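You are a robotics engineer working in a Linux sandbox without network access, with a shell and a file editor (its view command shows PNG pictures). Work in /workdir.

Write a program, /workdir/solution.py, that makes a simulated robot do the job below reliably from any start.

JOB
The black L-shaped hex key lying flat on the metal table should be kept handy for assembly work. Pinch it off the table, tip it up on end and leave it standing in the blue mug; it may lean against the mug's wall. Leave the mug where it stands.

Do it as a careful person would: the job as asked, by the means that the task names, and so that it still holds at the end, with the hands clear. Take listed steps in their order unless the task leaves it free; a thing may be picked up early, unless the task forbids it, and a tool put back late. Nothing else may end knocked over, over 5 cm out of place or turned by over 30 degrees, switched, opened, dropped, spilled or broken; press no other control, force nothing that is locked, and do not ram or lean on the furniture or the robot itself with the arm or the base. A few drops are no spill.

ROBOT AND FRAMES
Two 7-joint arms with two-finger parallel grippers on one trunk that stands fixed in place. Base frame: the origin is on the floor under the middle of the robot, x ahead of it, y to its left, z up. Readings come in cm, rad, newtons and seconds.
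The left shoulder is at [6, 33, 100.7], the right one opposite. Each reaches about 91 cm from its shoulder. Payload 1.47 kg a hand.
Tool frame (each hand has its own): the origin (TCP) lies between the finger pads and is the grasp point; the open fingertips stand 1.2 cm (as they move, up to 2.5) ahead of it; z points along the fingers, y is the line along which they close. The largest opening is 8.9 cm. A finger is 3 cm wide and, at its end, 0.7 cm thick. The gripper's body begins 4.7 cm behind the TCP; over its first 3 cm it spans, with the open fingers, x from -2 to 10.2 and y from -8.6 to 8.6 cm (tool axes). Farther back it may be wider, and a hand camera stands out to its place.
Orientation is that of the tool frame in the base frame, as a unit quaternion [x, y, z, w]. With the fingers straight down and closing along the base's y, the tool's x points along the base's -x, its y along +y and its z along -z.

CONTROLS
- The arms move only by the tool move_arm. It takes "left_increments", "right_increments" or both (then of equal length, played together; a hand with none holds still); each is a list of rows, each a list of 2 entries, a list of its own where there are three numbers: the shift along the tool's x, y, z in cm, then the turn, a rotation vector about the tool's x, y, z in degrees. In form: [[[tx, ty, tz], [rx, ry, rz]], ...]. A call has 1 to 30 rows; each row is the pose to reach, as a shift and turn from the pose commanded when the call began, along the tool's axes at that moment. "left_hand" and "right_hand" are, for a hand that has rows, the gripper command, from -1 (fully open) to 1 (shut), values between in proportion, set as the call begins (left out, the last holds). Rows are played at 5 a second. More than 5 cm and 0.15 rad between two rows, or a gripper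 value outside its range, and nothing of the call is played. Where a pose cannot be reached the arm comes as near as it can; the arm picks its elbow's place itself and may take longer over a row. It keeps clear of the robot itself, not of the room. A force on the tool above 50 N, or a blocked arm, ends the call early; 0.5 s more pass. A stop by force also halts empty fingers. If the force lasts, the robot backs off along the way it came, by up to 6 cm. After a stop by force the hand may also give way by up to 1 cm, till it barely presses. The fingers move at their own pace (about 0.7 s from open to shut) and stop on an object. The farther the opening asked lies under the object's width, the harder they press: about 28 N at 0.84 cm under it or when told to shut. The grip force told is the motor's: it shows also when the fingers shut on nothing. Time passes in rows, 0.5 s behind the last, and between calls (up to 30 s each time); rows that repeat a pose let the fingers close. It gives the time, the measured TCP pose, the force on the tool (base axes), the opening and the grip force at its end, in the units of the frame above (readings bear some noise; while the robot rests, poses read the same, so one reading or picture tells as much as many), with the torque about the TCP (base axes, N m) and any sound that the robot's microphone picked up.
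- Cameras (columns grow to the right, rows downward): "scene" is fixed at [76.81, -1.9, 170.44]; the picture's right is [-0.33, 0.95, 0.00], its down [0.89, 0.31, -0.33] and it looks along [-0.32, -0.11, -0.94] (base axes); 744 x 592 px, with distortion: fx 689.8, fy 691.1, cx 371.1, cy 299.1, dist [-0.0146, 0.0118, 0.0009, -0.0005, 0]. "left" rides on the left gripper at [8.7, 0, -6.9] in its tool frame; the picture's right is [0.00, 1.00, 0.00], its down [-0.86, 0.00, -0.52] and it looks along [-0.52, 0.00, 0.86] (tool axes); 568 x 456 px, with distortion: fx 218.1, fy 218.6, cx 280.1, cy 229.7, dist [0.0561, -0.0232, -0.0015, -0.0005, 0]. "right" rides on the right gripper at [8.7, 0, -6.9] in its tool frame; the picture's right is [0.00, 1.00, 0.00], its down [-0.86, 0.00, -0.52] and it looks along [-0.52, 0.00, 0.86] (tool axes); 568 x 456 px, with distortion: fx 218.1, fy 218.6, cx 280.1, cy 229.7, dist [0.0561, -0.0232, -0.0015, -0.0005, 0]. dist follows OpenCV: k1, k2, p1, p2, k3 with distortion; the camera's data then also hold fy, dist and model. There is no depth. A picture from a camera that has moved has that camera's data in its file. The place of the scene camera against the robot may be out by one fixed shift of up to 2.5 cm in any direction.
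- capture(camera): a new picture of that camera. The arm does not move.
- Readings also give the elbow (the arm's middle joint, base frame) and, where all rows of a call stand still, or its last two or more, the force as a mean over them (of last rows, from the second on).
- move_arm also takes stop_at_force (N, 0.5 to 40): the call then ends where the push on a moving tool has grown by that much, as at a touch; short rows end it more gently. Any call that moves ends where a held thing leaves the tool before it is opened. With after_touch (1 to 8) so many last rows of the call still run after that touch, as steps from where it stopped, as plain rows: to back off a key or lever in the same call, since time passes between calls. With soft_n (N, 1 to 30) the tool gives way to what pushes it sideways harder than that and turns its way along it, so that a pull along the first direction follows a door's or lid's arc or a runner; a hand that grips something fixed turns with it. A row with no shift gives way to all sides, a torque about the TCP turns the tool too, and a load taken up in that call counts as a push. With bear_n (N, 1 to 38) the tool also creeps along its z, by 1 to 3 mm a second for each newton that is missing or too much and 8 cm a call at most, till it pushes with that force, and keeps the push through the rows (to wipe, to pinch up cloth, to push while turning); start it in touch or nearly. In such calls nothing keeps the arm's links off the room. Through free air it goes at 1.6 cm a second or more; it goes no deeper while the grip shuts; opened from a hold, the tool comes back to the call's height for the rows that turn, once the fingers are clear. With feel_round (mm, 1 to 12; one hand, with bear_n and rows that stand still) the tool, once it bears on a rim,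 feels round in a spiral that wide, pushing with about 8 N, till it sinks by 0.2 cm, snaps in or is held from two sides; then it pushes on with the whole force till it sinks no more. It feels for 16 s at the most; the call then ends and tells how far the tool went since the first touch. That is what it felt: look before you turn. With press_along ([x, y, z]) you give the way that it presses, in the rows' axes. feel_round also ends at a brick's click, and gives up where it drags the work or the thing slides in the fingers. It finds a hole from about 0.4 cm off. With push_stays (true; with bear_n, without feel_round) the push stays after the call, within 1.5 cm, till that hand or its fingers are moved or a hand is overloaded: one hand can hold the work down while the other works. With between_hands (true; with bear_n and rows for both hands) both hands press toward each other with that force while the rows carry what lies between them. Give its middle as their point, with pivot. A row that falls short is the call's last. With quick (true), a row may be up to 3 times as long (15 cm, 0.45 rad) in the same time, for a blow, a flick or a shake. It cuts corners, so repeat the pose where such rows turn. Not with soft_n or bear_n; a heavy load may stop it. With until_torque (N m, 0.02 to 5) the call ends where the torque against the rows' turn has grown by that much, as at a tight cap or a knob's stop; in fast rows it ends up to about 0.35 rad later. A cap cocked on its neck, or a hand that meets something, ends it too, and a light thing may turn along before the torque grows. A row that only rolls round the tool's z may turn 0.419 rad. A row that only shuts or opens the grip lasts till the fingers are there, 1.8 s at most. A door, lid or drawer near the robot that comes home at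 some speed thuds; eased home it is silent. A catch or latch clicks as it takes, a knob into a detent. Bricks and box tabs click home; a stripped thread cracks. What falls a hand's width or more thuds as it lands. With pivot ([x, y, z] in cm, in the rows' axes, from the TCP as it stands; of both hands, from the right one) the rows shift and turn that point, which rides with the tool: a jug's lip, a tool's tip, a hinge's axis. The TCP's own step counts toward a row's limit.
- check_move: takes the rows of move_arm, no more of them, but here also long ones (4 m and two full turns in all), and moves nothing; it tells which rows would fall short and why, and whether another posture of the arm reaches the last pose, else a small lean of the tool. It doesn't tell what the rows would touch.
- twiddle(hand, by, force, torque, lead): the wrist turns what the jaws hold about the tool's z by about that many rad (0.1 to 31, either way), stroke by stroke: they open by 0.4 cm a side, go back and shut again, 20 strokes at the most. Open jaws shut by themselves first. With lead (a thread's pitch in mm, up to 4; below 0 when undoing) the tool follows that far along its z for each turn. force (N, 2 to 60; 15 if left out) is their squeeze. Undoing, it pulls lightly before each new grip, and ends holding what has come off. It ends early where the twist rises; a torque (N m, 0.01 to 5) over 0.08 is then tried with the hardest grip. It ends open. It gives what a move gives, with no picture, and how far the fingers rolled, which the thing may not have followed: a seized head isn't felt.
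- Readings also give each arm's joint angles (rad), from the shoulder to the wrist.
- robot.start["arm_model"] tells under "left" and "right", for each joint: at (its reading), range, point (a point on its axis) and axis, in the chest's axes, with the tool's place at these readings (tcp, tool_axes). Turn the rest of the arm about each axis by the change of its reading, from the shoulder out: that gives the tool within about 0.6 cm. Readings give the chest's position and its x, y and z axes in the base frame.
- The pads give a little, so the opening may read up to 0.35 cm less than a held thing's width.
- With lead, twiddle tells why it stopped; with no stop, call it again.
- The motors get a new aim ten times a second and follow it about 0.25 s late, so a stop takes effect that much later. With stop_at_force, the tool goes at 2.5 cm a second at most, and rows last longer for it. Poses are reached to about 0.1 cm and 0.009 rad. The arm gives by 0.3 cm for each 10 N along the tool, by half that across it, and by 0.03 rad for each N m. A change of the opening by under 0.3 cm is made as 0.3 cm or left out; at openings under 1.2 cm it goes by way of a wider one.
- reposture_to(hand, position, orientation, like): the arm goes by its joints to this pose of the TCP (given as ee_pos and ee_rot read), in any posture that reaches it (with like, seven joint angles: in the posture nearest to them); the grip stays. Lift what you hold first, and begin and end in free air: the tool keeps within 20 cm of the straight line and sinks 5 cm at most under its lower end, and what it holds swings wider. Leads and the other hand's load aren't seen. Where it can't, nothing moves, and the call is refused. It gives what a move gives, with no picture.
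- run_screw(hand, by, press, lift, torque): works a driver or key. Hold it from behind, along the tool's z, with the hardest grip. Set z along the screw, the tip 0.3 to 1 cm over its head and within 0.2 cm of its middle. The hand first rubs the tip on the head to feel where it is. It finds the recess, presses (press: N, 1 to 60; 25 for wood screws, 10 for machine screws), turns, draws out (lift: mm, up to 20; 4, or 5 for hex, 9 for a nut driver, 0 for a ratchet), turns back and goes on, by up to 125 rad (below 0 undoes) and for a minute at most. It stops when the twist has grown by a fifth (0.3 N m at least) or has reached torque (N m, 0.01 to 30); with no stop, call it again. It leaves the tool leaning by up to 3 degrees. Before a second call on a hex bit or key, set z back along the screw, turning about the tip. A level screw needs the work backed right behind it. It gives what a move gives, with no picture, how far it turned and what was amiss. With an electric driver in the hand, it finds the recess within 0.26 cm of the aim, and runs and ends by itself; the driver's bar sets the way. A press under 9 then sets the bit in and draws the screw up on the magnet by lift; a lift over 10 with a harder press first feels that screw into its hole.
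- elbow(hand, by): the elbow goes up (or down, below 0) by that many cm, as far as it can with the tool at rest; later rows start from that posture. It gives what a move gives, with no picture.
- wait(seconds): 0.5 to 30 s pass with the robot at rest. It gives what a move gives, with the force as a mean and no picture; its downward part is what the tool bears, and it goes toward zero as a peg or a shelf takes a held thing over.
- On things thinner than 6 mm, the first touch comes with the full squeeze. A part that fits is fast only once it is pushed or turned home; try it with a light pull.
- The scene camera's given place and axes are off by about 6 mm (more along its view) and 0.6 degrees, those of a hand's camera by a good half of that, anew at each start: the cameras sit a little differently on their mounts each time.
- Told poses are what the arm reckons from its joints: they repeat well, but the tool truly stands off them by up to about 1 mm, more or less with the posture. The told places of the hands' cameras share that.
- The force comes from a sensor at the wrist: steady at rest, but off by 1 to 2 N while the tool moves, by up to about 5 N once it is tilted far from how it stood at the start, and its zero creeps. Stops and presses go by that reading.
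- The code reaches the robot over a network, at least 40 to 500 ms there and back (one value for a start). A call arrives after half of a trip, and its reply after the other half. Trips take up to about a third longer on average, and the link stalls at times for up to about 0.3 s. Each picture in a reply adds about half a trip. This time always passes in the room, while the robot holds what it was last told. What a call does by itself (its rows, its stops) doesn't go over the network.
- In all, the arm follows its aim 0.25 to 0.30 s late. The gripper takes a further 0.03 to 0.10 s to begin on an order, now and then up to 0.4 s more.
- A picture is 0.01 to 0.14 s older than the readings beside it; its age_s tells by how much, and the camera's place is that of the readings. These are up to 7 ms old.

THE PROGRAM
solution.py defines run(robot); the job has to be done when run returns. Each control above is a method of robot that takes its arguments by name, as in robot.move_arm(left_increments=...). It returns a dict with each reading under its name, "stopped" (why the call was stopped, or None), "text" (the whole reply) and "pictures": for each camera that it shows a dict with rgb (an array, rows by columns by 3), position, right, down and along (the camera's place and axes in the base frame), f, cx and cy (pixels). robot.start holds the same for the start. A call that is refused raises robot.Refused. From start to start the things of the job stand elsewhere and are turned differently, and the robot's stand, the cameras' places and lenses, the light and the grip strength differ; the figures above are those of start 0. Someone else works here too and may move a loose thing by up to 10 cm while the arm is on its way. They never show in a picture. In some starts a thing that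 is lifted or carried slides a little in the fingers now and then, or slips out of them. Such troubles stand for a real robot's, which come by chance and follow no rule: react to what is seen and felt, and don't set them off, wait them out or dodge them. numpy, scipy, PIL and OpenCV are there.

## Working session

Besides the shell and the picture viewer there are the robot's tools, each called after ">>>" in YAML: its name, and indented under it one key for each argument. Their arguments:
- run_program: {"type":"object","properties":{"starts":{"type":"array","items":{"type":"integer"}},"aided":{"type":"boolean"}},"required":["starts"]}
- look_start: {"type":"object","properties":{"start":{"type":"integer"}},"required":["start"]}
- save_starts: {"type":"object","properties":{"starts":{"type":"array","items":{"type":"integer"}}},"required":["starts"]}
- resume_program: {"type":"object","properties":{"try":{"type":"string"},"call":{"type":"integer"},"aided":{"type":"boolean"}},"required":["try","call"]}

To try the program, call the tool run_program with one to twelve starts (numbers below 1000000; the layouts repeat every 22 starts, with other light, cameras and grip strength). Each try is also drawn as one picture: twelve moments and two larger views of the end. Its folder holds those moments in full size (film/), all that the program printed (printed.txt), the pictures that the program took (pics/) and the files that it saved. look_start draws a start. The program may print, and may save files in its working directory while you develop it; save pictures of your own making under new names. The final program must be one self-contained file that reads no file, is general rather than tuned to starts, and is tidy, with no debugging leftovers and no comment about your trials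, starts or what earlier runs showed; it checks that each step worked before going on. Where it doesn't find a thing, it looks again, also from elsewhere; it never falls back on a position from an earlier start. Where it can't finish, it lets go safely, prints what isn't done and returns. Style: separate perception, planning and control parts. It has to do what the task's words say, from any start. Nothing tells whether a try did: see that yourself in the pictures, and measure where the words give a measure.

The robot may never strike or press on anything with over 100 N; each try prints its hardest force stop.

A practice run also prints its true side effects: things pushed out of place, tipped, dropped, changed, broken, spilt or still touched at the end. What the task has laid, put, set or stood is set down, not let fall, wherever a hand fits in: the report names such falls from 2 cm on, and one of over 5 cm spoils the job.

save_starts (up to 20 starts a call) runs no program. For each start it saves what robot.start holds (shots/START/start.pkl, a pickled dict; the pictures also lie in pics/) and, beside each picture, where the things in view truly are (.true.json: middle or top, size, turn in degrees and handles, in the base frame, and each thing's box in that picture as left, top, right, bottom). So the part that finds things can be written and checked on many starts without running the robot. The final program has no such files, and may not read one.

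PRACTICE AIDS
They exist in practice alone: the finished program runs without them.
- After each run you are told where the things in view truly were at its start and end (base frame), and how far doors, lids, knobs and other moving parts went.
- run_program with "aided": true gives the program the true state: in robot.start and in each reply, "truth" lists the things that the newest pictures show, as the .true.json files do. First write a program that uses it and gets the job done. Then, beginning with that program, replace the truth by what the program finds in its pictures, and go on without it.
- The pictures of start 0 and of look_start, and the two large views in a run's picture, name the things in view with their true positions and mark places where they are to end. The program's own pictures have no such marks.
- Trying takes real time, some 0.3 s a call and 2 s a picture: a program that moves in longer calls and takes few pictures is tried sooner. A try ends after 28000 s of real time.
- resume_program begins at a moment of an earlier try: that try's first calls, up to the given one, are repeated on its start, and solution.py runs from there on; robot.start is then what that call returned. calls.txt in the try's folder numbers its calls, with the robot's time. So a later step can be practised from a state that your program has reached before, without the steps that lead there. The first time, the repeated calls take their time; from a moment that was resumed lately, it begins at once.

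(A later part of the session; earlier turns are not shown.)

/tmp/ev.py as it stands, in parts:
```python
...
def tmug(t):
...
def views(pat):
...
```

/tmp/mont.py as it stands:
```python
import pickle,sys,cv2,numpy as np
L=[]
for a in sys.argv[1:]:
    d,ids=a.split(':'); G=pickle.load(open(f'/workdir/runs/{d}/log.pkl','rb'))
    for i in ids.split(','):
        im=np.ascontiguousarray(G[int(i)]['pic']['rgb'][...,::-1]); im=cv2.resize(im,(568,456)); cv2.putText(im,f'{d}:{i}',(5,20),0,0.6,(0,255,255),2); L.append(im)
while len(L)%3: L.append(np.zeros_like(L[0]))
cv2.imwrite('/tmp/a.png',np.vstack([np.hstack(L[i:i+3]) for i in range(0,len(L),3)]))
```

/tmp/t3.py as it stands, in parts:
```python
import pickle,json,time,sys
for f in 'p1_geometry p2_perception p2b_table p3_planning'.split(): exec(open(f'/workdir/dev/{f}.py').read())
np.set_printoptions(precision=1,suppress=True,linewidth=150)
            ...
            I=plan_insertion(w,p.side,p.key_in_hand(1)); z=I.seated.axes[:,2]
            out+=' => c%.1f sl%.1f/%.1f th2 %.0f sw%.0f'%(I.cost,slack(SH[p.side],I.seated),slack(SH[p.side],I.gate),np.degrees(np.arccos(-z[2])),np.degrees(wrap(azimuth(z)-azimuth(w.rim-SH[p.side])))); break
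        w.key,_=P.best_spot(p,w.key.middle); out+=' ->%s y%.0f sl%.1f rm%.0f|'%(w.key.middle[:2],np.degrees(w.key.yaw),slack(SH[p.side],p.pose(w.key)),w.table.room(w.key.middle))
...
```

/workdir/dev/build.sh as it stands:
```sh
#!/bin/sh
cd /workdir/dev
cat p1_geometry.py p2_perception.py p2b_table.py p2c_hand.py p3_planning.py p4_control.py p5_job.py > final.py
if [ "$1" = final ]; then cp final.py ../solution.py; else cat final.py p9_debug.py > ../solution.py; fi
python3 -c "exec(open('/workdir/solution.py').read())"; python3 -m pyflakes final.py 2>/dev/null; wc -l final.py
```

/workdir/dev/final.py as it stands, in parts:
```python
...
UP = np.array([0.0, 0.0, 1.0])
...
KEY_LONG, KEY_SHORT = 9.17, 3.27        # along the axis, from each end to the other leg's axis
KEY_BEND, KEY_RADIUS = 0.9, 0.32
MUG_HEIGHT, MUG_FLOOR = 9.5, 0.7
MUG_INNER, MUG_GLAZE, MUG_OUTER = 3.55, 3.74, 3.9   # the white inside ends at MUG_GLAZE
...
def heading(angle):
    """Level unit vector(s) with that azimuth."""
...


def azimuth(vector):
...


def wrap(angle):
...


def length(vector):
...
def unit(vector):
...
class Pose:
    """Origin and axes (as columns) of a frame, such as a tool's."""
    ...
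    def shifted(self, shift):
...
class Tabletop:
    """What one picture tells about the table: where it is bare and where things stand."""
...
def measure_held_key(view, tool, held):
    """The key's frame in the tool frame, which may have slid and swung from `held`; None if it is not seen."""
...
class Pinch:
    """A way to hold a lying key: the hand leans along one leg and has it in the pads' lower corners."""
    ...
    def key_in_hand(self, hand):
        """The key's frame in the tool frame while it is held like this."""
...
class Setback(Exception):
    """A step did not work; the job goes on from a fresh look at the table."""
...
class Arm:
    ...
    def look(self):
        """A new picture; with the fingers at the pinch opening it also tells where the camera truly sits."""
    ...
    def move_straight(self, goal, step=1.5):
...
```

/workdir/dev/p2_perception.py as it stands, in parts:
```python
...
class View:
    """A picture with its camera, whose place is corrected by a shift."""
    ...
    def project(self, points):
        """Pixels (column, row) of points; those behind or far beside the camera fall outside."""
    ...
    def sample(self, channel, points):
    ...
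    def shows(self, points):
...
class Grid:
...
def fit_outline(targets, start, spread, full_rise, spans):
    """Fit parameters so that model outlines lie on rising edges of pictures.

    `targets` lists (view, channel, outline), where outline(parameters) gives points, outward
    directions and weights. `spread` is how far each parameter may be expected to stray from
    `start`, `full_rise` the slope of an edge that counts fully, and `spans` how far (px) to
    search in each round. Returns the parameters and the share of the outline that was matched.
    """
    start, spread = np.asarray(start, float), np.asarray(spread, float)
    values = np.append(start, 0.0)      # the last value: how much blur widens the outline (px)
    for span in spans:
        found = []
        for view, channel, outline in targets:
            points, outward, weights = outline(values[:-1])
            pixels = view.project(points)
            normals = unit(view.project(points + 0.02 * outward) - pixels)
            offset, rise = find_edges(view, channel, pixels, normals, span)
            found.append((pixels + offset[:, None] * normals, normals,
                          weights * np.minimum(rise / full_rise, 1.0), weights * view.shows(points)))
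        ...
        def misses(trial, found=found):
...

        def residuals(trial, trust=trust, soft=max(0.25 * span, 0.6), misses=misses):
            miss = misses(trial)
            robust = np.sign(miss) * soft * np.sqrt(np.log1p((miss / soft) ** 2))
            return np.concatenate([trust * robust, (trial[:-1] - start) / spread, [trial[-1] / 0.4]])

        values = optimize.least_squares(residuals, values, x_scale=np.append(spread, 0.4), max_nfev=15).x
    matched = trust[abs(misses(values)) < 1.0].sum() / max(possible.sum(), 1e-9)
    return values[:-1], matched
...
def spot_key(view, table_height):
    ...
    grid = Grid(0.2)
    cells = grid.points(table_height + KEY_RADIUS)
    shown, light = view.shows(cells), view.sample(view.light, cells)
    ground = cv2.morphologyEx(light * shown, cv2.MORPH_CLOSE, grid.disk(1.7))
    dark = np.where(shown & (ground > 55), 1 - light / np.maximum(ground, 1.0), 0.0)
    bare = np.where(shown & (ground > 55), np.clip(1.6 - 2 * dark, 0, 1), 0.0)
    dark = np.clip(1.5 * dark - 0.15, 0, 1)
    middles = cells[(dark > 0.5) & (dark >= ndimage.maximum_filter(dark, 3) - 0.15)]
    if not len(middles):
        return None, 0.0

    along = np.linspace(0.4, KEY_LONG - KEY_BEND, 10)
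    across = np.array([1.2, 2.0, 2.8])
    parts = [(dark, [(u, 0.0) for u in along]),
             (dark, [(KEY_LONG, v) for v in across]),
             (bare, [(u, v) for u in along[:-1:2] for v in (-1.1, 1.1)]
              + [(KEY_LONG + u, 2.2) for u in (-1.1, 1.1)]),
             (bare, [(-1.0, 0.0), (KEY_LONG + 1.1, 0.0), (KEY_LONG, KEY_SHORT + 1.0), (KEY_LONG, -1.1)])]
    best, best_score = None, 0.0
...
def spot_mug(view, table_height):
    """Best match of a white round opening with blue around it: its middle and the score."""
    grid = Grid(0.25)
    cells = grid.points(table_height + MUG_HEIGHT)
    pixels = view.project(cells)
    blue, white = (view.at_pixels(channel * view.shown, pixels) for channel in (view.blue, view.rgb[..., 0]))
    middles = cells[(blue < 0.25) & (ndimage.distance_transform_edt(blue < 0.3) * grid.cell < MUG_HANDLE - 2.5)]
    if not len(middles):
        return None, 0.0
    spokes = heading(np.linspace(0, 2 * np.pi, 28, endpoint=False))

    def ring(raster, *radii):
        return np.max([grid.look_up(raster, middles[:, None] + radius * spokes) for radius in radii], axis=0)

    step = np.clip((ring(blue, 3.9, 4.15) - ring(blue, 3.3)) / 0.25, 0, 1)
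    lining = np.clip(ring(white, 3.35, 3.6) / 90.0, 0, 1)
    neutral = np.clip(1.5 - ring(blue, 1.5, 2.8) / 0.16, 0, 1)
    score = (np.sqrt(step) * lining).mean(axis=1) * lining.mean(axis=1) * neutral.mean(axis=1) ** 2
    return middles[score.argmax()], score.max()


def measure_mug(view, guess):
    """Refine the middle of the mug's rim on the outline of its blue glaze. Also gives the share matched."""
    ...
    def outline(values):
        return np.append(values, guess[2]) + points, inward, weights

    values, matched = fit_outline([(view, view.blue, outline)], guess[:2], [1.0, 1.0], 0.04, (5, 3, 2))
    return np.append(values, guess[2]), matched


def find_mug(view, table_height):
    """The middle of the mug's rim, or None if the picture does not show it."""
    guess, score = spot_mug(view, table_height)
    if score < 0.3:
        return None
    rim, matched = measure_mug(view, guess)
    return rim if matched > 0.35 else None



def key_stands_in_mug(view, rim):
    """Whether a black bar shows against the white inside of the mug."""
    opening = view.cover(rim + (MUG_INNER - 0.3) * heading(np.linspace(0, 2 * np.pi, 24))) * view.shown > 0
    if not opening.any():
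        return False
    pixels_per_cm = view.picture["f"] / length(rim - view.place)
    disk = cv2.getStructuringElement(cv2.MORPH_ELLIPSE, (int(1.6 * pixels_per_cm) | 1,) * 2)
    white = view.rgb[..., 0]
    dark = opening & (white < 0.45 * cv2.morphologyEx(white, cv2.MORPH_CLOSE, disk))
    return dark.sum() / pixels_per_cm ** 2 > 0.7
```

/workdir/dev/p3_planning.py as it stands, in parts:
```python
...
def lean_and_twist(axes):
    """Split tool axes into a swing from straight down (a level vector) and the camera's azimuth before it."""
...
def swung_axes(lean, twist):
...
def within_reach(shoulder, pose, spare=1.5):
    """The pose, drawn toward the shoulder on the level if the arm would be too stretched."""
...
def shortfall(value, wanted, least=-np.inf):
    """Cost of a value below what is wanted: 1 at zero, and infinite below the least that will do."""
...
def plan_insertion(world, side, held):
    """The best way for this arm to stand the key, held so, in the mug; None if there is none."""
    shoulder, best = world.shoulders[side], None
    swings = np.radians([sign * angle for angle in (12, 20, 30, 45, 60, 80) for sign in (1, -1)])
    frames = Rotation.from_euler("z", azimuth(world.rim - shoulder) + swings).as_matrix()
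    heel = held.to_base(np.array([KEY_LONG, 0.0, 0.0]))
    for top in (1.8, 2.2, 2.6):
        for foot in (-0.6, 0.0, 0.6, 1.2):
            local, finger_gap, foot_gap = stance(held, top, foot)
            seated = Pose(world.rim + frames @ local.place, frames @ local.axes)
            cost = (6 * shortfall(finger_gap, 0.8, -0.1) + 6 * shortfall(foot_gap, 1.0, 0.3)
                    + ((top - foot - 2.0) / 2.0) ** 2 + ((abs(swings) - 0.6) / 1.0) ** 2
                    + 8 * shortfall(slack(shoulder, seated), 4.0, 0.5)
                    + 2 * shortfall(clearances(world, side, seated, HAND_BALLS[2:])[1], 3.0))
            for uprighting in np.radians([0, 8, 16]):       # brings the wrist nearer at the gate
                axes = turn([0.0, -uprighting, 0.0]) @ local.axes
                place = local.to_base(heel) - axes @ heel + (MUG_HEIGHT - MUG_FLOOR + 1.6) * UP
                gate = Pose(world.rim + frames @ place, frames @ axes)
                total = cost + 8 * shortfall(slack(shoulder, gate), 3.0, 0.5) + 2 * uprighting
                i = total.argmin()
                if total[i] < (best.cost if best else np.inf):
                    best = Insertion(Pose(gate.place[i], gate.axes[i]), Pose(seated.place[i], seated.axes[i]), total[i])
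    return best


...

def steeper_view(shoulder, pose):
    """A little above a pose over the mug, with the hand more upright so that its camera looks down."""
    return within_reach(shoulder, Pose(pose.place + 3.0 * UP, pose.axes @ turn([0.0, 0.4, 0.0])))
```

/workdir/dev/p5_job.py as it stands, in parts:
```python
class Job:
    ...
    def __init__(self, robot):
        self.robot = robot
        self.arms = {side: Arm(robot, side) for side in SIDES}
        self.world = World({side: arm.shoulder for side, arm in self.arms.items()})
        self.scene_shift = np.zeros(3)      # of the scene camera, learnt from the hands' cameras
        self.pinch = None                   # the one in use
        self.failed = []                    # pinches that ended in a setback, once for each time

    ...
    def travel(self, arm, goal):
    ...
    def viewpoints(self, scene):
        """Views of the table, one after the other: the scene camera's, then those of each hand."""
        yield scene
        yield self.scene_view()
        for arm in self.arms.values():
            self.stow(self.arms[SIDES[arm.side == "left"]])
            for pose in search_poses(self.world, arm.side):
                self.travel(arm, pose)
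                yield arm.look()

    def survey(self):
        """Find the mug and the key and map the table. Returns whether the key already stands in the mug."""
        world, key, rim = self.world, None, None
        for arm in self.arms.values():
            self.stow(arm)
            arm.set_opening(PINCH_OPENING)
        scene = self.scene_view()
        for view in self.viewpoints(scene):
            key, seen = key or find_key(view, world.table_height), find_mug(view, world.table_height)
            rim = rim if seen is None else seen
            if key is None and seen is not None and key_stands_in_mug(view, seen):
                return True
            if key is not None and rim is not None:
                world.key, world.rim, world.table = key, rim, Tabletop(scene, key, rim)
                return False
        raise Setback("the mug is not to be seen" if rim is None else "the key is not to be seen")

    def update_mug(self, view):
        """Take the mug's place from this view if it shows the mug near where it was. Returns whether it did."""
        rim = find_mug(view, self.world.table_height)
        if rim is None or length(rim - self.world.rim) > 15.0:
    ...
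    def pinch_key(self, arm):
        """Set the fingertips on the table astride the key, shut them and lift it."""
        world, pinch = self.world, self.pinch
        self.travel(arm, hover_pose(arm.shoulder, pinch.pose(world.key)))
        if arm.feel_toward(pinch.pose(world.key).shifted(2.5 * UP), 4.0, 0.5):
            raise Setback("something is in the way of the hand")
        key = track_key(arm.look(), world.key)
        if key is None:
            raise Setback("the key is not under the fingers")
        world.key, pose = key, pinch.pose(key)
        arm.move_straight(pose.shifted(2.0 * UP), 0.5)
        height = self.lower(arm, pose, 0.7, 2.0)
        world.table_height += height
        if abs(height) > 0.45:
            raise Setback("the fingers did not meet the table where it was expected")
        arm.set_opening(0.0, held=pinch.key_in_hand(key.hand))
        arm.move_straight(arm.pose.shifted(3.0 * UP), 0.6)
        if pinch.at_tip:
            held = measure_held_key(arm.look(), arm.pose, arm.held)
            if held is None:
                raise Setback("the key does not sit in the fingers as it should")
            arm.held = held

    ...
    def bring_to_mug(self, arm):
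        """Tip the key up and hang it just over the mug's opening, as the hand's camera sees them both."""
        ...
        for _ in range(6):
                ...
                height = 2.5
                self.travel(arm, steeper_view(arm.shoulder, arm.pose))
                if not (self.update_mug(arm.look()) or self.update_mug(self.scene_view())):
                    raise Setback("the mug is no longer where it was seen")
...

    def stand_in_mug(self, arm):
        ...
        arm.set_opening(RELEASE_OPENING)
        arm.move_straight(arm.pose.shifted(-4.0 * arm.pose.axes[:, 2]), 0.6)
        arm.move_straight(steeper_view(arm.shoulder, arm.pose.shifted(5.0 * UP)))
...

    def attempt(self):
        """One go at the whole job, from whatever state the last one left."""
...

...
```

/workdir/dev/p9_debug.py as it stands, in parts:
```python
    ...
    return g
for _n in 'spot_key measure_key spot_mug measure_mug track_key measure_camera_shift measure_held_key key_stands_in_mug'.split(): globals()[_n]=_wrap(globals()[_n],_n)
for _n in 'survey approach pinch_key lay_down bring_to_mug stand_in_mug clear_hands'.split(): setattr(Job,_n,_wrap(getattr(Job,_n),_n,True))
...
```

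```bash
cd /workdir; cat > /tmp/h1.py <<'EOF'
exec(open('/tmp/ev.py').read())
_f=fit_outline
def fit_outline(*a):
    o=_f(*a)
    if len(a[1])==5: print('   start',np.array(a[1]),'->',o[0],'m %.2f'%o[1],'contrast %.1f'%a[3])
    return o
for d,i,g,v,P in views('/workdir/runs/006_start[23]'):
    if P is not None and g['last'][g['cam']+'_grip_width']<1:
        print(d,i); measure_held_key(v,P,Pinch('left',1.6 if '3' in d[-1] else 2.1,0,0,np.radians(45 if '3' in d[-1] else 40)).key_in_hand(1))
EOF
python3 /tmp/h1.py; grep best_pinch runs/006_start*/printed.txt
```

```text
s/006_start2 3
   start [-0. -0.  0.  0.  0.] -> [-0. -0.  0.  0.  0.] m 0.78 contrast 19.4
s/006_start2 4
   start [-0.    0.06  0.    0.    0.  ] -> [-0.06 -0.03  0.25  0.02  0.08] m 0.70 contrast 21.0
s/006_start2 5
   start [ 1.   -0.24  0.    0.    0.  ] -> [-0.1  -0.01  0.07  0.02  0.11] m 0.87 contrast 18.6
s/006_start3 4
   start [ 0.2 -0.   0.   0.   0. ] -> [ 0.09 -0.01  0.03 -0.01  0.01] m 0.87 contrast 15.2
s/006_start3 5
   start [-0. -0.  0.  0.  0.] -> [-0. -0. -0.  0.  0.] m 0.59 contrast 20.1
s/006_start3 6
   start [ 0.2  -0.06  0.    0.    0.  ] -> [ 0.03 -0.02  0.04 -0.    0.01] m 0.80 contrast 20.4
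runs/006_start0/printed.txt:    best_pinch right(1.6,0.0,f0,p45)
runs/006_start0/printed.txt:    best_pinch right(1.6,0.0,f0,p45)
runs/006_start0/printed.txt:    best_pinch left(1.6,0.0,f0,p40)
runs/006_start0/printed.txt:    best_pinch left(1.6,0.0,f0,p40)
runs/006_start1/printed.txt:    best_pinch left(6.3,0.0,f180,p35)
runs/006_start1/printed.txt:    best_pinch left(6.3,0.0,f180,p35)
runs/006_start1/printed.txt:    best_pinch left(6.3,0.0,f180,p35)
runs/006_start1/printed.txt:    best_pinch left(6.3,0.0,f180,p35)
runs/006_start1/printed.txt:    best_pinch left(1.1,0.0,f0,p35)
runs/006_start1/printed.txt:    best_pinch left(1.1,0.0,f0,p35)
runs/006_start1/printed.txt:    best_pinch left(1.1,0.0,f0,p35)
runs/006_start1/printed.txt:    best_pinch left(1.1,0.0,f0,p35)
runs/006_start2/printed.txt:    best_pinch right(2.1,0.0,f0,p40)
runs/006_start2/printed.txt:    best_pinch right(2.1,0.0,f0,p40)
runs/006_start3/printed.txt:    best_pinch right(1.6,0.0,f0,p45)
runs/006_start3/printed.txt:    best_pinch right(1.6,0.0,f0,p45)
```

```bash
cd /workdir; python3 - <<'EOF'
p=open('dev/p2_perception.py').read()
p=p.replace('''        def residuals(trial, trust=trust, soft=max(0.25 * span, 0.6), misses=misses):
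            miss = misses(trial)
            robust = np.sign(miss) * soft * np.sqrt(np.log1p((miss / soft) ** 2))
            return np.concatenate([trust * robust, (trial[:-1] - start) / spread, [trial[-1] / 0.4]])

        values = optimize.least_squares(residuals, values, x_scale=np.append(spread, 0.4), max_nfev=15).x
''','''        def residuals(step, base=values, trust=trust, soft=max(0.25 * span, 0.6), misses=misses):
            miss = misses(base + step * spread)
            robust = np.sign(miss) * soft * np.sqrt(np.log1p((miss / soft) ** 2))
            return np.concatenate([trust * robust, (base - start) / spread + step])

        values = values + spread * optimize.least_squares(residuals, np.zeros(len(values)), max_nfev=15).x
''')
p=p.replace('''    start, spread = np.asarray(start, float), np.asarray(spread, float)
    values = np.append(start, 0.0)      # the last value: how much blur widens the outline (px)
''','''    start, spread = np.append(start, 0.0), np.append(spread, 0.4)     # last: how blur widens the outline (px)
    values = start
''')
p=p.replace('''        return np.append(values, guess[2]) + points, inward, weights

    values, matched = fit_outline([(view, view.blue, outline)], guess[:2], [1.0, 1.0], 0.04, (5, 3, 2))
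    return np.append(values, guess[2]), matched
''','''        return values + points, inward, weights

    values, matched = fit_outline([(view, view.blue, outline)], guess, [1.0, 1.0, ZS], 0.04, (5, 3, 2))
    return np.append(values[:2], guess[2]), matched
''')
p=p.replace('''    """Best match of a white round opening with blue around it: its middle and the score."""''','''    """Up to three places where a white round opening seems to have blue around it, the best first."""''')
p=p.replace('''    if not len(middles):
        return None, 0.0
    spokes''','''    spokes''')
p=p.replace('''    return middles[score.argmax()], score.max()
''','''    places = []
    while len(places) < 3 and score.max(initial=0.0) > 0.27:
        places.append(middles[score.argmax()])
        score[length(middles - places[-1]) < 2.5] = 0.0
    return places
''')
a=p.index('def find_mug')
p=p[:a]+'''def find_mug(view, table_height):
    """The middle of the mug's rim, or None if the picture does not show it."""
    fits = [measure_mug(view, guess) for guess in spot_mug(view, table_height)]
    rim, matched = max(fits, key=lambda fit: fit[1], default=(None, 0.0))
    return rim if matched > 0.42 else None


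def standing_key_contrast(view, rim):
    """How clearly a black bar shows inside the mug, placed like the top of a key that leans on its wall (0 to 1)."""
    reach = MUG_INNER - KEY_RADIUS
    steps = np.arange(-3.0, 3.1, 0.5)
    heels = np.stack(np.meshgrid(steps, steps, [MUG_FLOOR + KEY_RADIUS - MUG_HEIGHT]), axis=-1).reshape(-1, 1, 3)
    heels = heels[length(heels[:, 0, :2]) < reach]
    wall = np.vstack([radius * heading(np.linspace(0, 2 * np.pi, 72)) for radius in (reach - 0.4, reach)])
    run = (wall - heels) * [1, 1, 0]
    upward = unit(run + np.sqrt(KEY_LONG ** 2 - length(run) ** 2)[..., None] * UP)[..., None, :]
    bars = rim + heels[..., None, :] + np.linspace(KEY_LONG - 4.5, KEY_LONG - 0.3, 12)[:, None] * upward

    rays = view.place - bars
    at_rim = bars + rays * ((rim[2] - bars[..., 2]) / rays[..., 2])[..., None]
    seen = (length(at_rim - rim) < MUG_INNER) & view.shows(bars)
    beside = 0.65 * unit(np.cross(upward, rays))
    wall_light = np.minimum(view.sample(view.light, bars + beside), view.sample(view.light, bars - beside))
    contrast = 1.0 - (view.sample(view.light, bars) + 15.0) / (wall_light + 15.0)
    spacing = length(np.diff(view.project(bars[..., :2, :]), axis=-2))[..., 0] * length(rim - view.place) / view.picture["f"]
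    return ((contrast * seen).sum(axis=-1) / np.maximum(seen.sum(axis=-1), 1.5 / np.maximum(spacing, 1e-3))).max()


'''
open('dev/p2_perception.py','w').write(p)
EOF
dev/build.sh
cat > /tmp/m1.py <<'EOF'
exec(open('/tmp/ev.py').read())
import time
def inmug(t):
    k=t[0]; return 'hex' in k['name'] and k['foot_top_z'][0]<86 and k['foot_top_z'][1]>90
for d,i,g,v,P in views(sys.argv[1]):
    m=tmug(g['truth']); o=[]
    for ZS in (0.01,0.15,0.5):
        r=find_mug(v,85); o.append(None if r is None else (r-m)[:2])
    if r is not None: print(d,i,g['cam'],*o,'m %.2f'%measure_mug(v,r)[1],'in',inmug(g['truth']),'%.2f'%standing_key_contrast(v,r))
ZS=0.15;C=[]
for i in range(40):
    s=pickle.load(open(f'/workdir/shots/{i}/start.pkl','rb')); v=View(s['pictures']['scene']); t0=time.time(); C.append(standing_key_contrast(v,find_mug(v,85)))
print(np.array(C),time.time()-t0)
EOF
python3 /tmp/m1.py '/workdir/runs/006*';  python3 /tmp/mont.py 006_start1:27,12,32 006_start0:11,10,2
```

```text
1203 final.py
s/006_start0 0 scene [ 0.21 -1.56] [ 0.21 -1.56] [ 0.22 -1.55] m 0.86 in False 0.25
s/006_start0 2 scene [ 0.21 -1.56] [ 0.21 -1.56] [ 0.22 -1.55] m 0.86 in False 0.25
s/006_start0 4 scene [ 0.21 -1.56] [ 0.22 -1.56] [ 0.22 -1.55] m 0.85 in False 0.24
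s/006_start0 6 scene [ 0.21 -1.56] [ 0.22 -1.56] [ 0.22 -1.54] m 0.85 in False 0.24
s/006_start0 9 left [0.04 0.24] [0.01 0.27] [-0.01  0.31] m 0.73 in False 0.34
s/006_start0 10 left [0.02 0.2 ] [-0.01  0.25] [-0.03  0.27] m 0.71 in False 0.20
s/006_start0 11 left [-0.15  0.22] [-0.1   0.15] [ 0.09 -0.13] m 0.83 in True 0.73
s/006_start1 0 scene [-0.37  0.36] [-0.38  0.37] [-0.42  0.41] m 0.83 in False 0.22
s/006_start1 2 scene [-0.37  0.36] [-0.38  0.36] [-0.42  0.41] m 0.84 in False 0.22
s/006_start1 4 scene [-0.37  0.36] [-0.38  0.37] [-0.42  0.41] m 0.83 in False 0.22
s/006_start1 6 scene [-0.37  0.36] [-0.37  0.36] [-0.42  0.41] m 0.84 in False 0.20
s/006_start1 9 scene [-0.37  0.36] [-0.38  0.36] [-0.42  0.41] m 0.83 in False 0.21
s/006_start1 11 scene [-0.37  0.36] [-0.38  0.36] [-0.42  0.41] m 0.83 in False 0.21
s/006_start1 14 left [-0.27  0.25] [-0.43  0.35] [-0.51  0.4 ] m 0.70 in False 0.31
s/006_start1 15 left [-0.49  0.24] [-0.46  0.23] [-0.3   0.15] m 0.60 in False 0.36
s/006_start1 16 left [-0.28  0.25] [-0.39  0.32] [-0.5  0.4] m 0.67 in False 0.31
s/006_start1 17 left [-0.29  0.23] [-0.41  0.31] [-0.48  0.36] m 0.60 in False 0.19
s/006_start1 18 left [-0.46  0.21] [-0.41  0.19] [-0.25  0.1 ] m 0.62 in False 0.57
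s/006_start1 19 left [-0.3   0.27] [-0.43  0.36] [-0.52  0.42] m 0.71 in False 0.31
s/006_start1 20 left [-0.45  0.23] [-0.42  0.21] [-0.26  0.14] m 0.56 in False 0.29
s/006_start1 21 left [-0.29  0.25] [-0.43  0.35] [-0.52  0.41] m 0.70 in False 0.31
s/006_start1 22 left [-0.26  0.23] [-0.43  0.34] [-0.49  0.39] m 0.60 in False 0.18
s/006_start1 23 left [-0.43  0.22] [-0.4  0.2] [-0.32  0.16] m 0.57 in False 0.63
s/006_start1 24 left [-0.35  0.14] [-0.35  0.14] [-0.36  0.15] m 0.69 in False 0.26
s/006_start1 25 scene [-0.37  0.36] [-0.38  0.37] [-0.42  0.41] m 0.83 in False 0.21
s/006_start1 26 left [-0.2   0.13] [-0.2   0.13] [-0.21  0.13] m 0.69 in False 0.29
s/006_start1 29 left [-0.26  0.43] [-0.37  0.51] [-0.43  0.55] m 0.70 in False 0.37
s/006_start1 30 left [-0.35  0.46] [-0.4  0.5] [-0.42  0.52] m 0.62 in False 0.20
s/006_start1 31 left [-0.57  0.44] [-0.51  0.41] [-0.35  0.32] m 0.62 in True 0.13
s/006_start1 32 scene [-0.37  0.36] [-0.38  0.37] [-0.42  0.41] m 0.84 in True 0.35
s/006_start2 0 scene [-1.16  0.2 ] [-1.15  0.2 ] [-1.12  0.24] m 0.82 in False 0.25
s/006_start2 1 right [-0.07  0.03] [-0.1   0.07] [-0.15  0.14] m 0.84 in False 0.29
s/006_start2 4 right [-0.09  0.05] [-0.12  0.03] [-0.15  0.01] m 0.86 in False 0.28
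s/006_start2 5 right [-0.09  0.09] [-0.14  0.05] [-0.18  0.02] m 0.82 in False 0.30
s/006_start2 6 right [-0.04  0.07] [-0.04  0.07] [-0.04  0.08] m 0.83 in True 0.75
s/006_start3 0 scene [-0.59  1.24] [-0.58  1.24] [-0.58  1.24] m 0.76 in False 0.32
s/006_start3 2 scene [-0.61  1.24] [-0.61  1.24] [-0.6   1.24] m 0.67 in False 0.24
s/006_start3 5 right [-0.04 -0.01] [-0.05 -0.02] [-0.08 -0.02] m 0.88 in False 0.25
s/006_start3 6 right [-0.03 -0.01] [-0.07 -0.02] [-0.11 -0.03] m 0.90 in False 0.34
s/006_start3 7 right [-0.01 -0.01] [-0.01 -0.01] [-0.   -0.01] m 0.88 in True 0.71
[0.29 0.25 0.27 0.24 0.17 0.3  0.21 0.22 0.32 0.25 0.18 0.32 0.23 0.3  0.24 0.2  0.24 0.29 0.29 0.2  0.23 0.19 0.21 0.19 0.18 0.25 0.3  0.2  0.22
 0.24 0.29 0.26 0.17 0.25 0.27 0.29 0.21 0.26 0.24 0.19] 0.23636341094970703Traceback (most recent call last):
  File "<string>", line 1, in <module>
    exec(open('/workdir/solution.py').read())
    ~~~~^^^^^^^^^^^^^^^^^^^^^^^^^^^^^^^^^^^^^
  File "<string>", line 1245, in <module>
KeyError: 'key_stands_in_mug'
```

View /tmp/a.png

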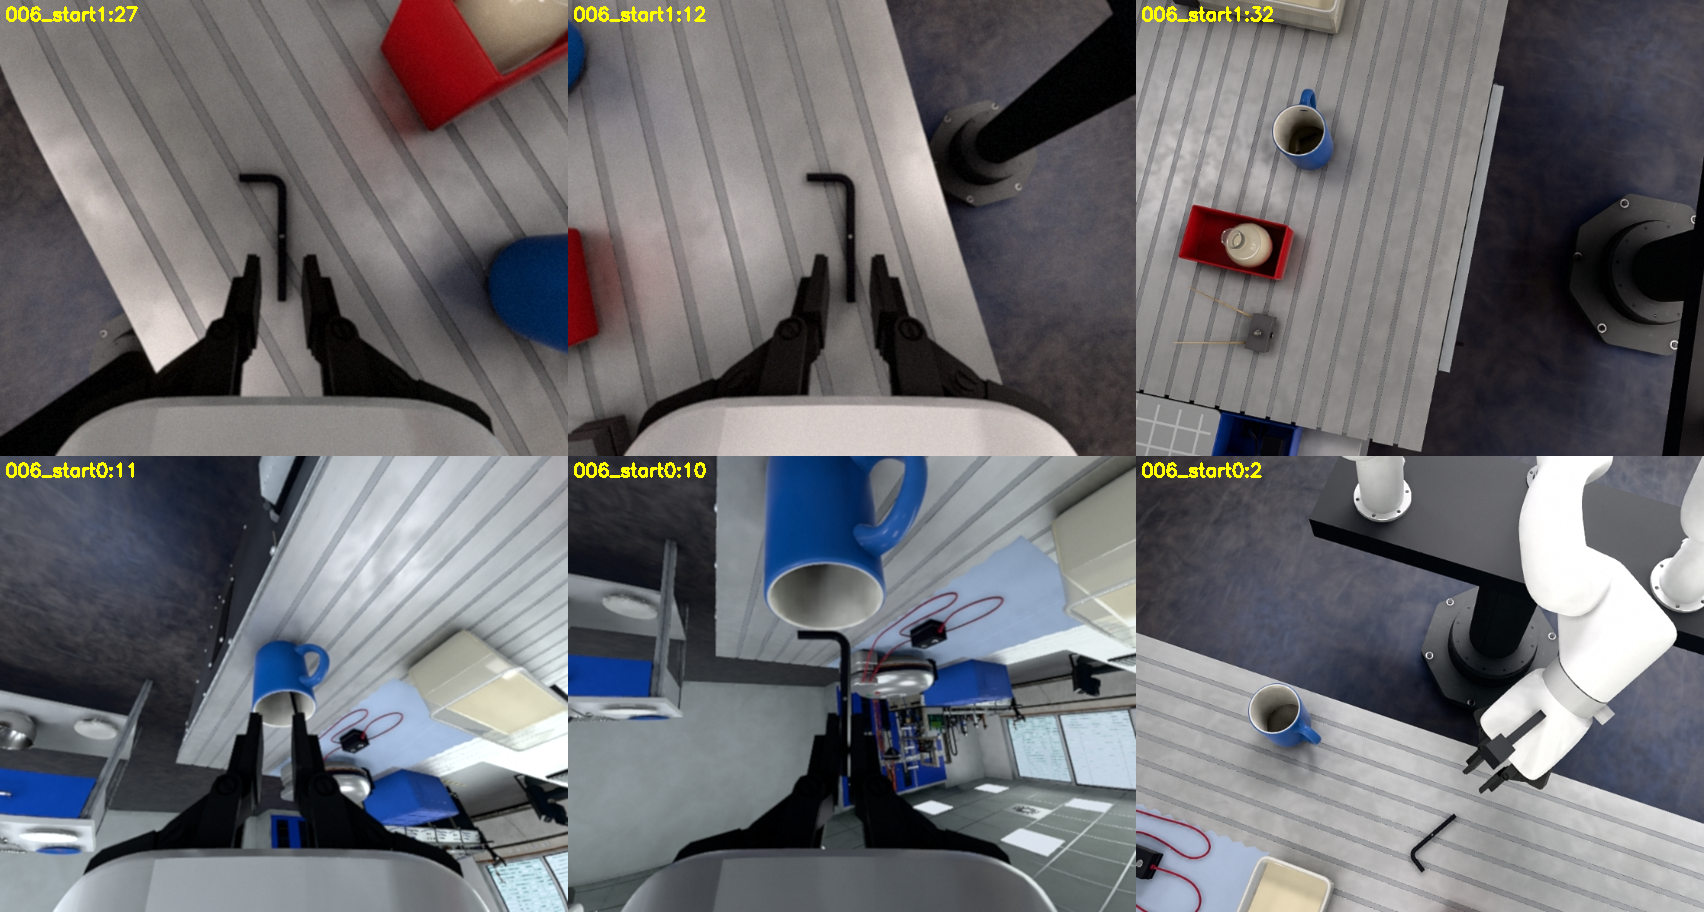

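```bash
cd /workdir; python3 - <<'EOF'
p=open('dev/p2_perception.py').read()
p=p.replace('''        return values + points, inward, weights

    values, matched = fit_outline([(view, view.blue, outline)], guess, [1.0, 1.0, ZS], 0.04, (5, 3, 2))
    return np.append(values[:2], guess[2]), matched
''','''        return np.append(values, guess[2]) + points, inward, weights

    values, matched = fit_outline([(view, view.blue, outline)], guess[:2], [1.0, 1.0], 0.04, (5, 3, 2))
    return np.append(values, guess[2]), matched
''')
a=p.index('def standing_key_contrast')
p=p[:a]+'''def key_stands_in_mug(view, rim):
    """Whether a black bar shows inside the mug, placed like the upper half of a key that leans on its wall."""
    reach, steps = MUG_INNER - KEY_RADIUS, np.arange(-3.0, 3.1, 0.5)
    heels = np.stack(np.meshgrid(steps, steps, [MUG_FLOOR + KEY_RADIUS - MUG_HEIGHT]), axis=-1).reshape(-1, 1, 3)
    heels = heels[length(heels[:, 0, :2]) < reach]
    tops = np.vstack([radius * heading(np.linspace(0, 2 * np.pi, 72)) for radius in (reach - 0.4, reach)])
    run = (tops - heels) * [1, 1, 0]
    upward = unit(run + np.sqrt(KEY_LONG ** 2 - length(run) ** 2)[..., None] * UP)[..., None, :]
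    bars = rim + heels[..., None, :] + (KEY_LONG - np.arange(0.3, 4.6, 0.4))[:, None] * upward

    rays = view.place - bars
    at_rim = bars + rays * ((rim[2] - bars[..., 2]) / rays[..., 2])[..., None]
    seen = (length(at_rim - rim) < MUG_INNER) & view.shows(bars)
    across = np.cross(upward, unit(rays))
    wall = np.minimum(*(view.sample(view.light, bars + offset * unit(across)) for offset in (-0.65, 0.65)))
    darkness = 1.0 - (view.sample(view.light, bars) + 15.0) / (wall + 15.0)
    shown = 0.4 * length(across) * seen         # how long each piece of a bar appears
    return ((darkness * shown).sum(axis=-1) / np.maximum(shown.sum(axis=-1), 1.5)).max() > 0.48


'''
open('dev/p2_perception.py','w').write(p)

p=open('dev/p3_planning.py').read()
a=p.index('def steeper_view')
p=p[:a]+'''def poses_over_mug(world, side, start):
    """Poses from which a hand's camera looks into the mug from three sides, the nearest to `start` first."""
    shoulder = world.shoulders[side]
    outward = azimuth(world.rim - shoulder)
    sense = np.copysign(1.0, wrap(lean_and_twist(start.axes)[1] - outward))
    lean = np.interp(length((world.rim - shoulder)[:2]), [65.0, 87.0], [0.25, 0.6]) * heading(outward)
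    return [within_reach(shoulder, Pose(world.rim - 15.0 * axes[:, 2], axes))
            for axes in (swung_axes(lean, outward + sense * twist) for twist in (2.6, 1.2, -1.0))]


'''
p=p.replace('''                    + ((top - foot - 2.0) / 2.0) ** 2 + ((abs(swings) - 0.6) / 1.0) ** 2
''','''                    + 6 * shortfall(top - foot, 1.7) + ((top - foot - 2.0) / 2.0) ** 2 + (abs(swings) - 0.6) ** 2
''')
open('dev/p3_planning.py','w').write(p)

p=open('dev/p5_job.py').read()
p=p.replace('''        world.table_height += height
        if abs(height) > 0.45:
''','''        if abs(height) > 0.45:
            world.table_height += height
''')
p=p.replace('''                self.travel(arm, steeper_view(arm.shoulder, arm.pose))
''','''                self.travel(arm, poses_over_mug(world, arm.side, arm.pose)[0])
''')
a=p.index("        arm.move_straight(arm.pose.shifted(-4.0 * arm.pose.axes[:, 2]), 0.6)"); b=p.index("    def attempt")
p=p[:a]+'''        self.released = True
        arm.move_straight(arm.pose.shifted(3.5 * UP), 0.4)
        for pose in poses_over_mug(self.world, arm.side, arm.pose):
            self.travel(arm, pose)
            view = arm.look()
            if self.update_mug(view) and key_stands_in_mug(view, self.world.rim):
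                return
        raise Setback("the key is not to be seen in the mug")

'''+p[b:]
p=p.replace('''        self.failed = [] ''','''        self.released = False               # whether the key was last let go on the mug's floor
        self.failed = [] ''')
p=p.replace('''                yield arm.look()
''','''                yield arm.look()
            if self.world.rim is not None and np.sign(self.world.rim[1]) == np.sign(arm.shoulder[1]):
                for pose in poses_over_mug(self.world, arm.side, arm.pose):
                    self.travel(arm, pose)
                    yield arm.look()
''')
p=p.replace('''                world.key, world.rim, world.table = key, rim, Tabletop(scene, key, rim)
                return False
''','''                world.key, world.rim, world.table = key, rim, Tabletop(scene, key, rim)
                self.released = False
                return False
        if self.released and key is None:
            print("The key was let go on the mug's floor and lies nowhere else; the mug's wall must hide it.")
            return True
''')
open('dev/p5_job.py','w').write(p)
p=open('dev/p9_debug.py').read()
p=p.replace("'spot_key measure_key spot_mug measure_mug","'spot_key measure_key measure_mug")
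open('dev/p9_debug.py','w').write(p)
EOF
dev/build.sh; sed -i 's/p2b_table p3_planning/p2b_table p2c_hand p3_planning/' /tmp/t3.py; sed -i "s/out+=' => c%.1f sl%.1f\/%.1f th2 %.0f sw%.0f'%(/out+=' => tilt%.0f c%.1f sl%.1f\/%.1f th2 %.0f sw%.0f'%(np.degrees(np.arcsin(-(I.seated.axes@p.key_in_hand(1).axes)[2,0])),/" /tmp/t3.py; python3 /tmp/t3.py 0 22
```

```text
1219 final.py
0  r(1.6,0.0,f0,p45) sl8.5 cl19/9 => tilt75 c0.3 sl24.4/20.1 th2 31 sw37 t1.2
1  l(6.3,0.0,f180,p35) sl9.0 cl18/7 ->[67.5 22.5] y-90 sl4.6 rm9| l(1.1,0.0,f0,p35) sl10.0 cl20/4 => tilt79 c5.4 sl1.3/2.7 th2 45 sw-8 t2.3
2  r(2.1,0.0,f0,p40) sl21.5 cl1/9 => tilt69 c1.3 sl15.6/12.0 th2 30 sw37 t1.3
3  r(1.6,0.0,f0,p45) sl14.0 cl9/8 => tilt75 c0.3 sl16.0/12.4 th2 31 sw37 t1.8
4  l(6.3,0.0,f180,p35) sl12.3 cl10/-2 ->[70.  27.5] y-90 sl4.2 rm5| l(1.1,0.0,f0,p35) sl6.7 cl40/4 => tilt79 c4.2 sl1.7/3.2 th2 45 sw-8 t2.0
5  l(6.3,0.0,f180,p35) sl19.8 cl40/19 ->[67.5 17.5] y75 sl6.2 rm11| r(1.6,0.0,f0,p45) sl7.9 cl25/12 => tilt75 c0.3 sl24.4/20.1 th2 31 sw37 t3.6
6  l(1.6,0.0,f0,p45) sl20.9 cl20/12 => tilt75 c0.3 sl7.4/4.3 th2 31 sw37 t1.5
7  r(1.6,0.0,f0,p45) sl29.8 cl19/20 => tilt75 c0.3 sl13.8/10.4 th2 31 sw37 t1.0
8  l(1.1,0.0,f0,p25) sl4.6 cl1/2 => tilt69 c3.5 sl11.1/8.7 th2 45 sw33 t1.6
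9  l(1.6,0.0,f0,p35) sl3.6 cl25/2 => tilt69 c1.5 sl6.5/3.7 th2 35 sw35 t0.7
10  l(6.3,0.0,f180,p35) sl24.2 cl38/8 ->[65. 25.] y75 sl8.0 rm9| r(1.6,0.0,f0,p45) sl5.8 cl18/10 => tilt75 c0.3 sl12.4/9.0 th2 31 sw37 t2.9
11  l(5.3,0.0,f0,p35) sl9.9 cl41/6 ->[77.5 15. ] y30 sl7.1 rm12| r(1.6,0.0,f0,p45) sl5.3 cl26/13 => tilt75 c0.7 sl3.7/4.5 th2 31 sw-23 t2.3
12  l(1.1,0.0,f0,p35) sl2.6 cl8/5 => tilt79 c3.3 sl2.1/3.6 th2 45 sw-8 t1.0
13  l(5.3,0.0,f0,p45) sl4.4 cl50/-1 ->[72.5 10. ] y30 sl11.6 rm8| r(1.6,0.0,f0,p45) sl12.2 cl35/6 => tilt75 c0.3 sl19.8/15.9 th2 31 sw37 t3.4
14  r(1.6,0.0,f0,p45) sl2.0 cl25/5 => tilt75 c0.3 sl11.2/7.9 th2 31 sw37 t1.2
15  l(9.2,2.1,f90,p40) sl13.2 cl15/6 ->[72.5 12.5] y-90 sl13.1 rm7| l(1.6,0.0,f0,p45) sl5.8 cl16/2 => tilt79 c1.3 sl3.5/4.9 th2 35 sw-6 t1.5
16  r(6.3,0.0,f180,p35) sl9.1 cl5/-2 ->[67.5  5. ] y-90 sl6.7 rm8| l(5.3,0.0,f0,p35) sl8.9 cl23/6 ->[70. 10.] y60 sl5.1 rm10| r(1.6,0.0,f0,p45) sl12.2 cl18/8 => tilt75 c0.3 sl11.2/8.0 th2 31 sw-23 t2.5
17  l(9.2,2.1,f-90,p30) sl6.7 cl26/14 ->[77.5 15. ] y45 sl6.9 rm12| r(1.6,0.0,f0,p45) sl4.9 cl18/11 => tilt75 c0.3 sl9.3/6.1 th2 31 sw37 t2.2
18  l(6.3,0.0,f180,p25) sl21.2 cl6/10 ->[65.  32.5] y-60 sl5.3 rm10| l(1.6,0.0,f0,p45) sl20.7 cl16/3 => tilt75 c0.3 sl18.5/14.7 th2 31 sw37 t1.6
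19  l(1.6,0.0,f0,p45) sl12.1 cl8/-3 => tilt75 c0.3 sl12.1/8.7 th2 31 sw37 t0.8
20  r(2.1,0.0,f0,p40) sl17.7 cl0/9 => tilt69 c1.3 sl12.2/8.9 th2 30 sw37 t0.4
21  r(1.6,0.0,f0,p45) sl20.3 cl10/9 => tilt75 c0.3 sl8.2/5.0 th2 31 sw37 t0.5
```

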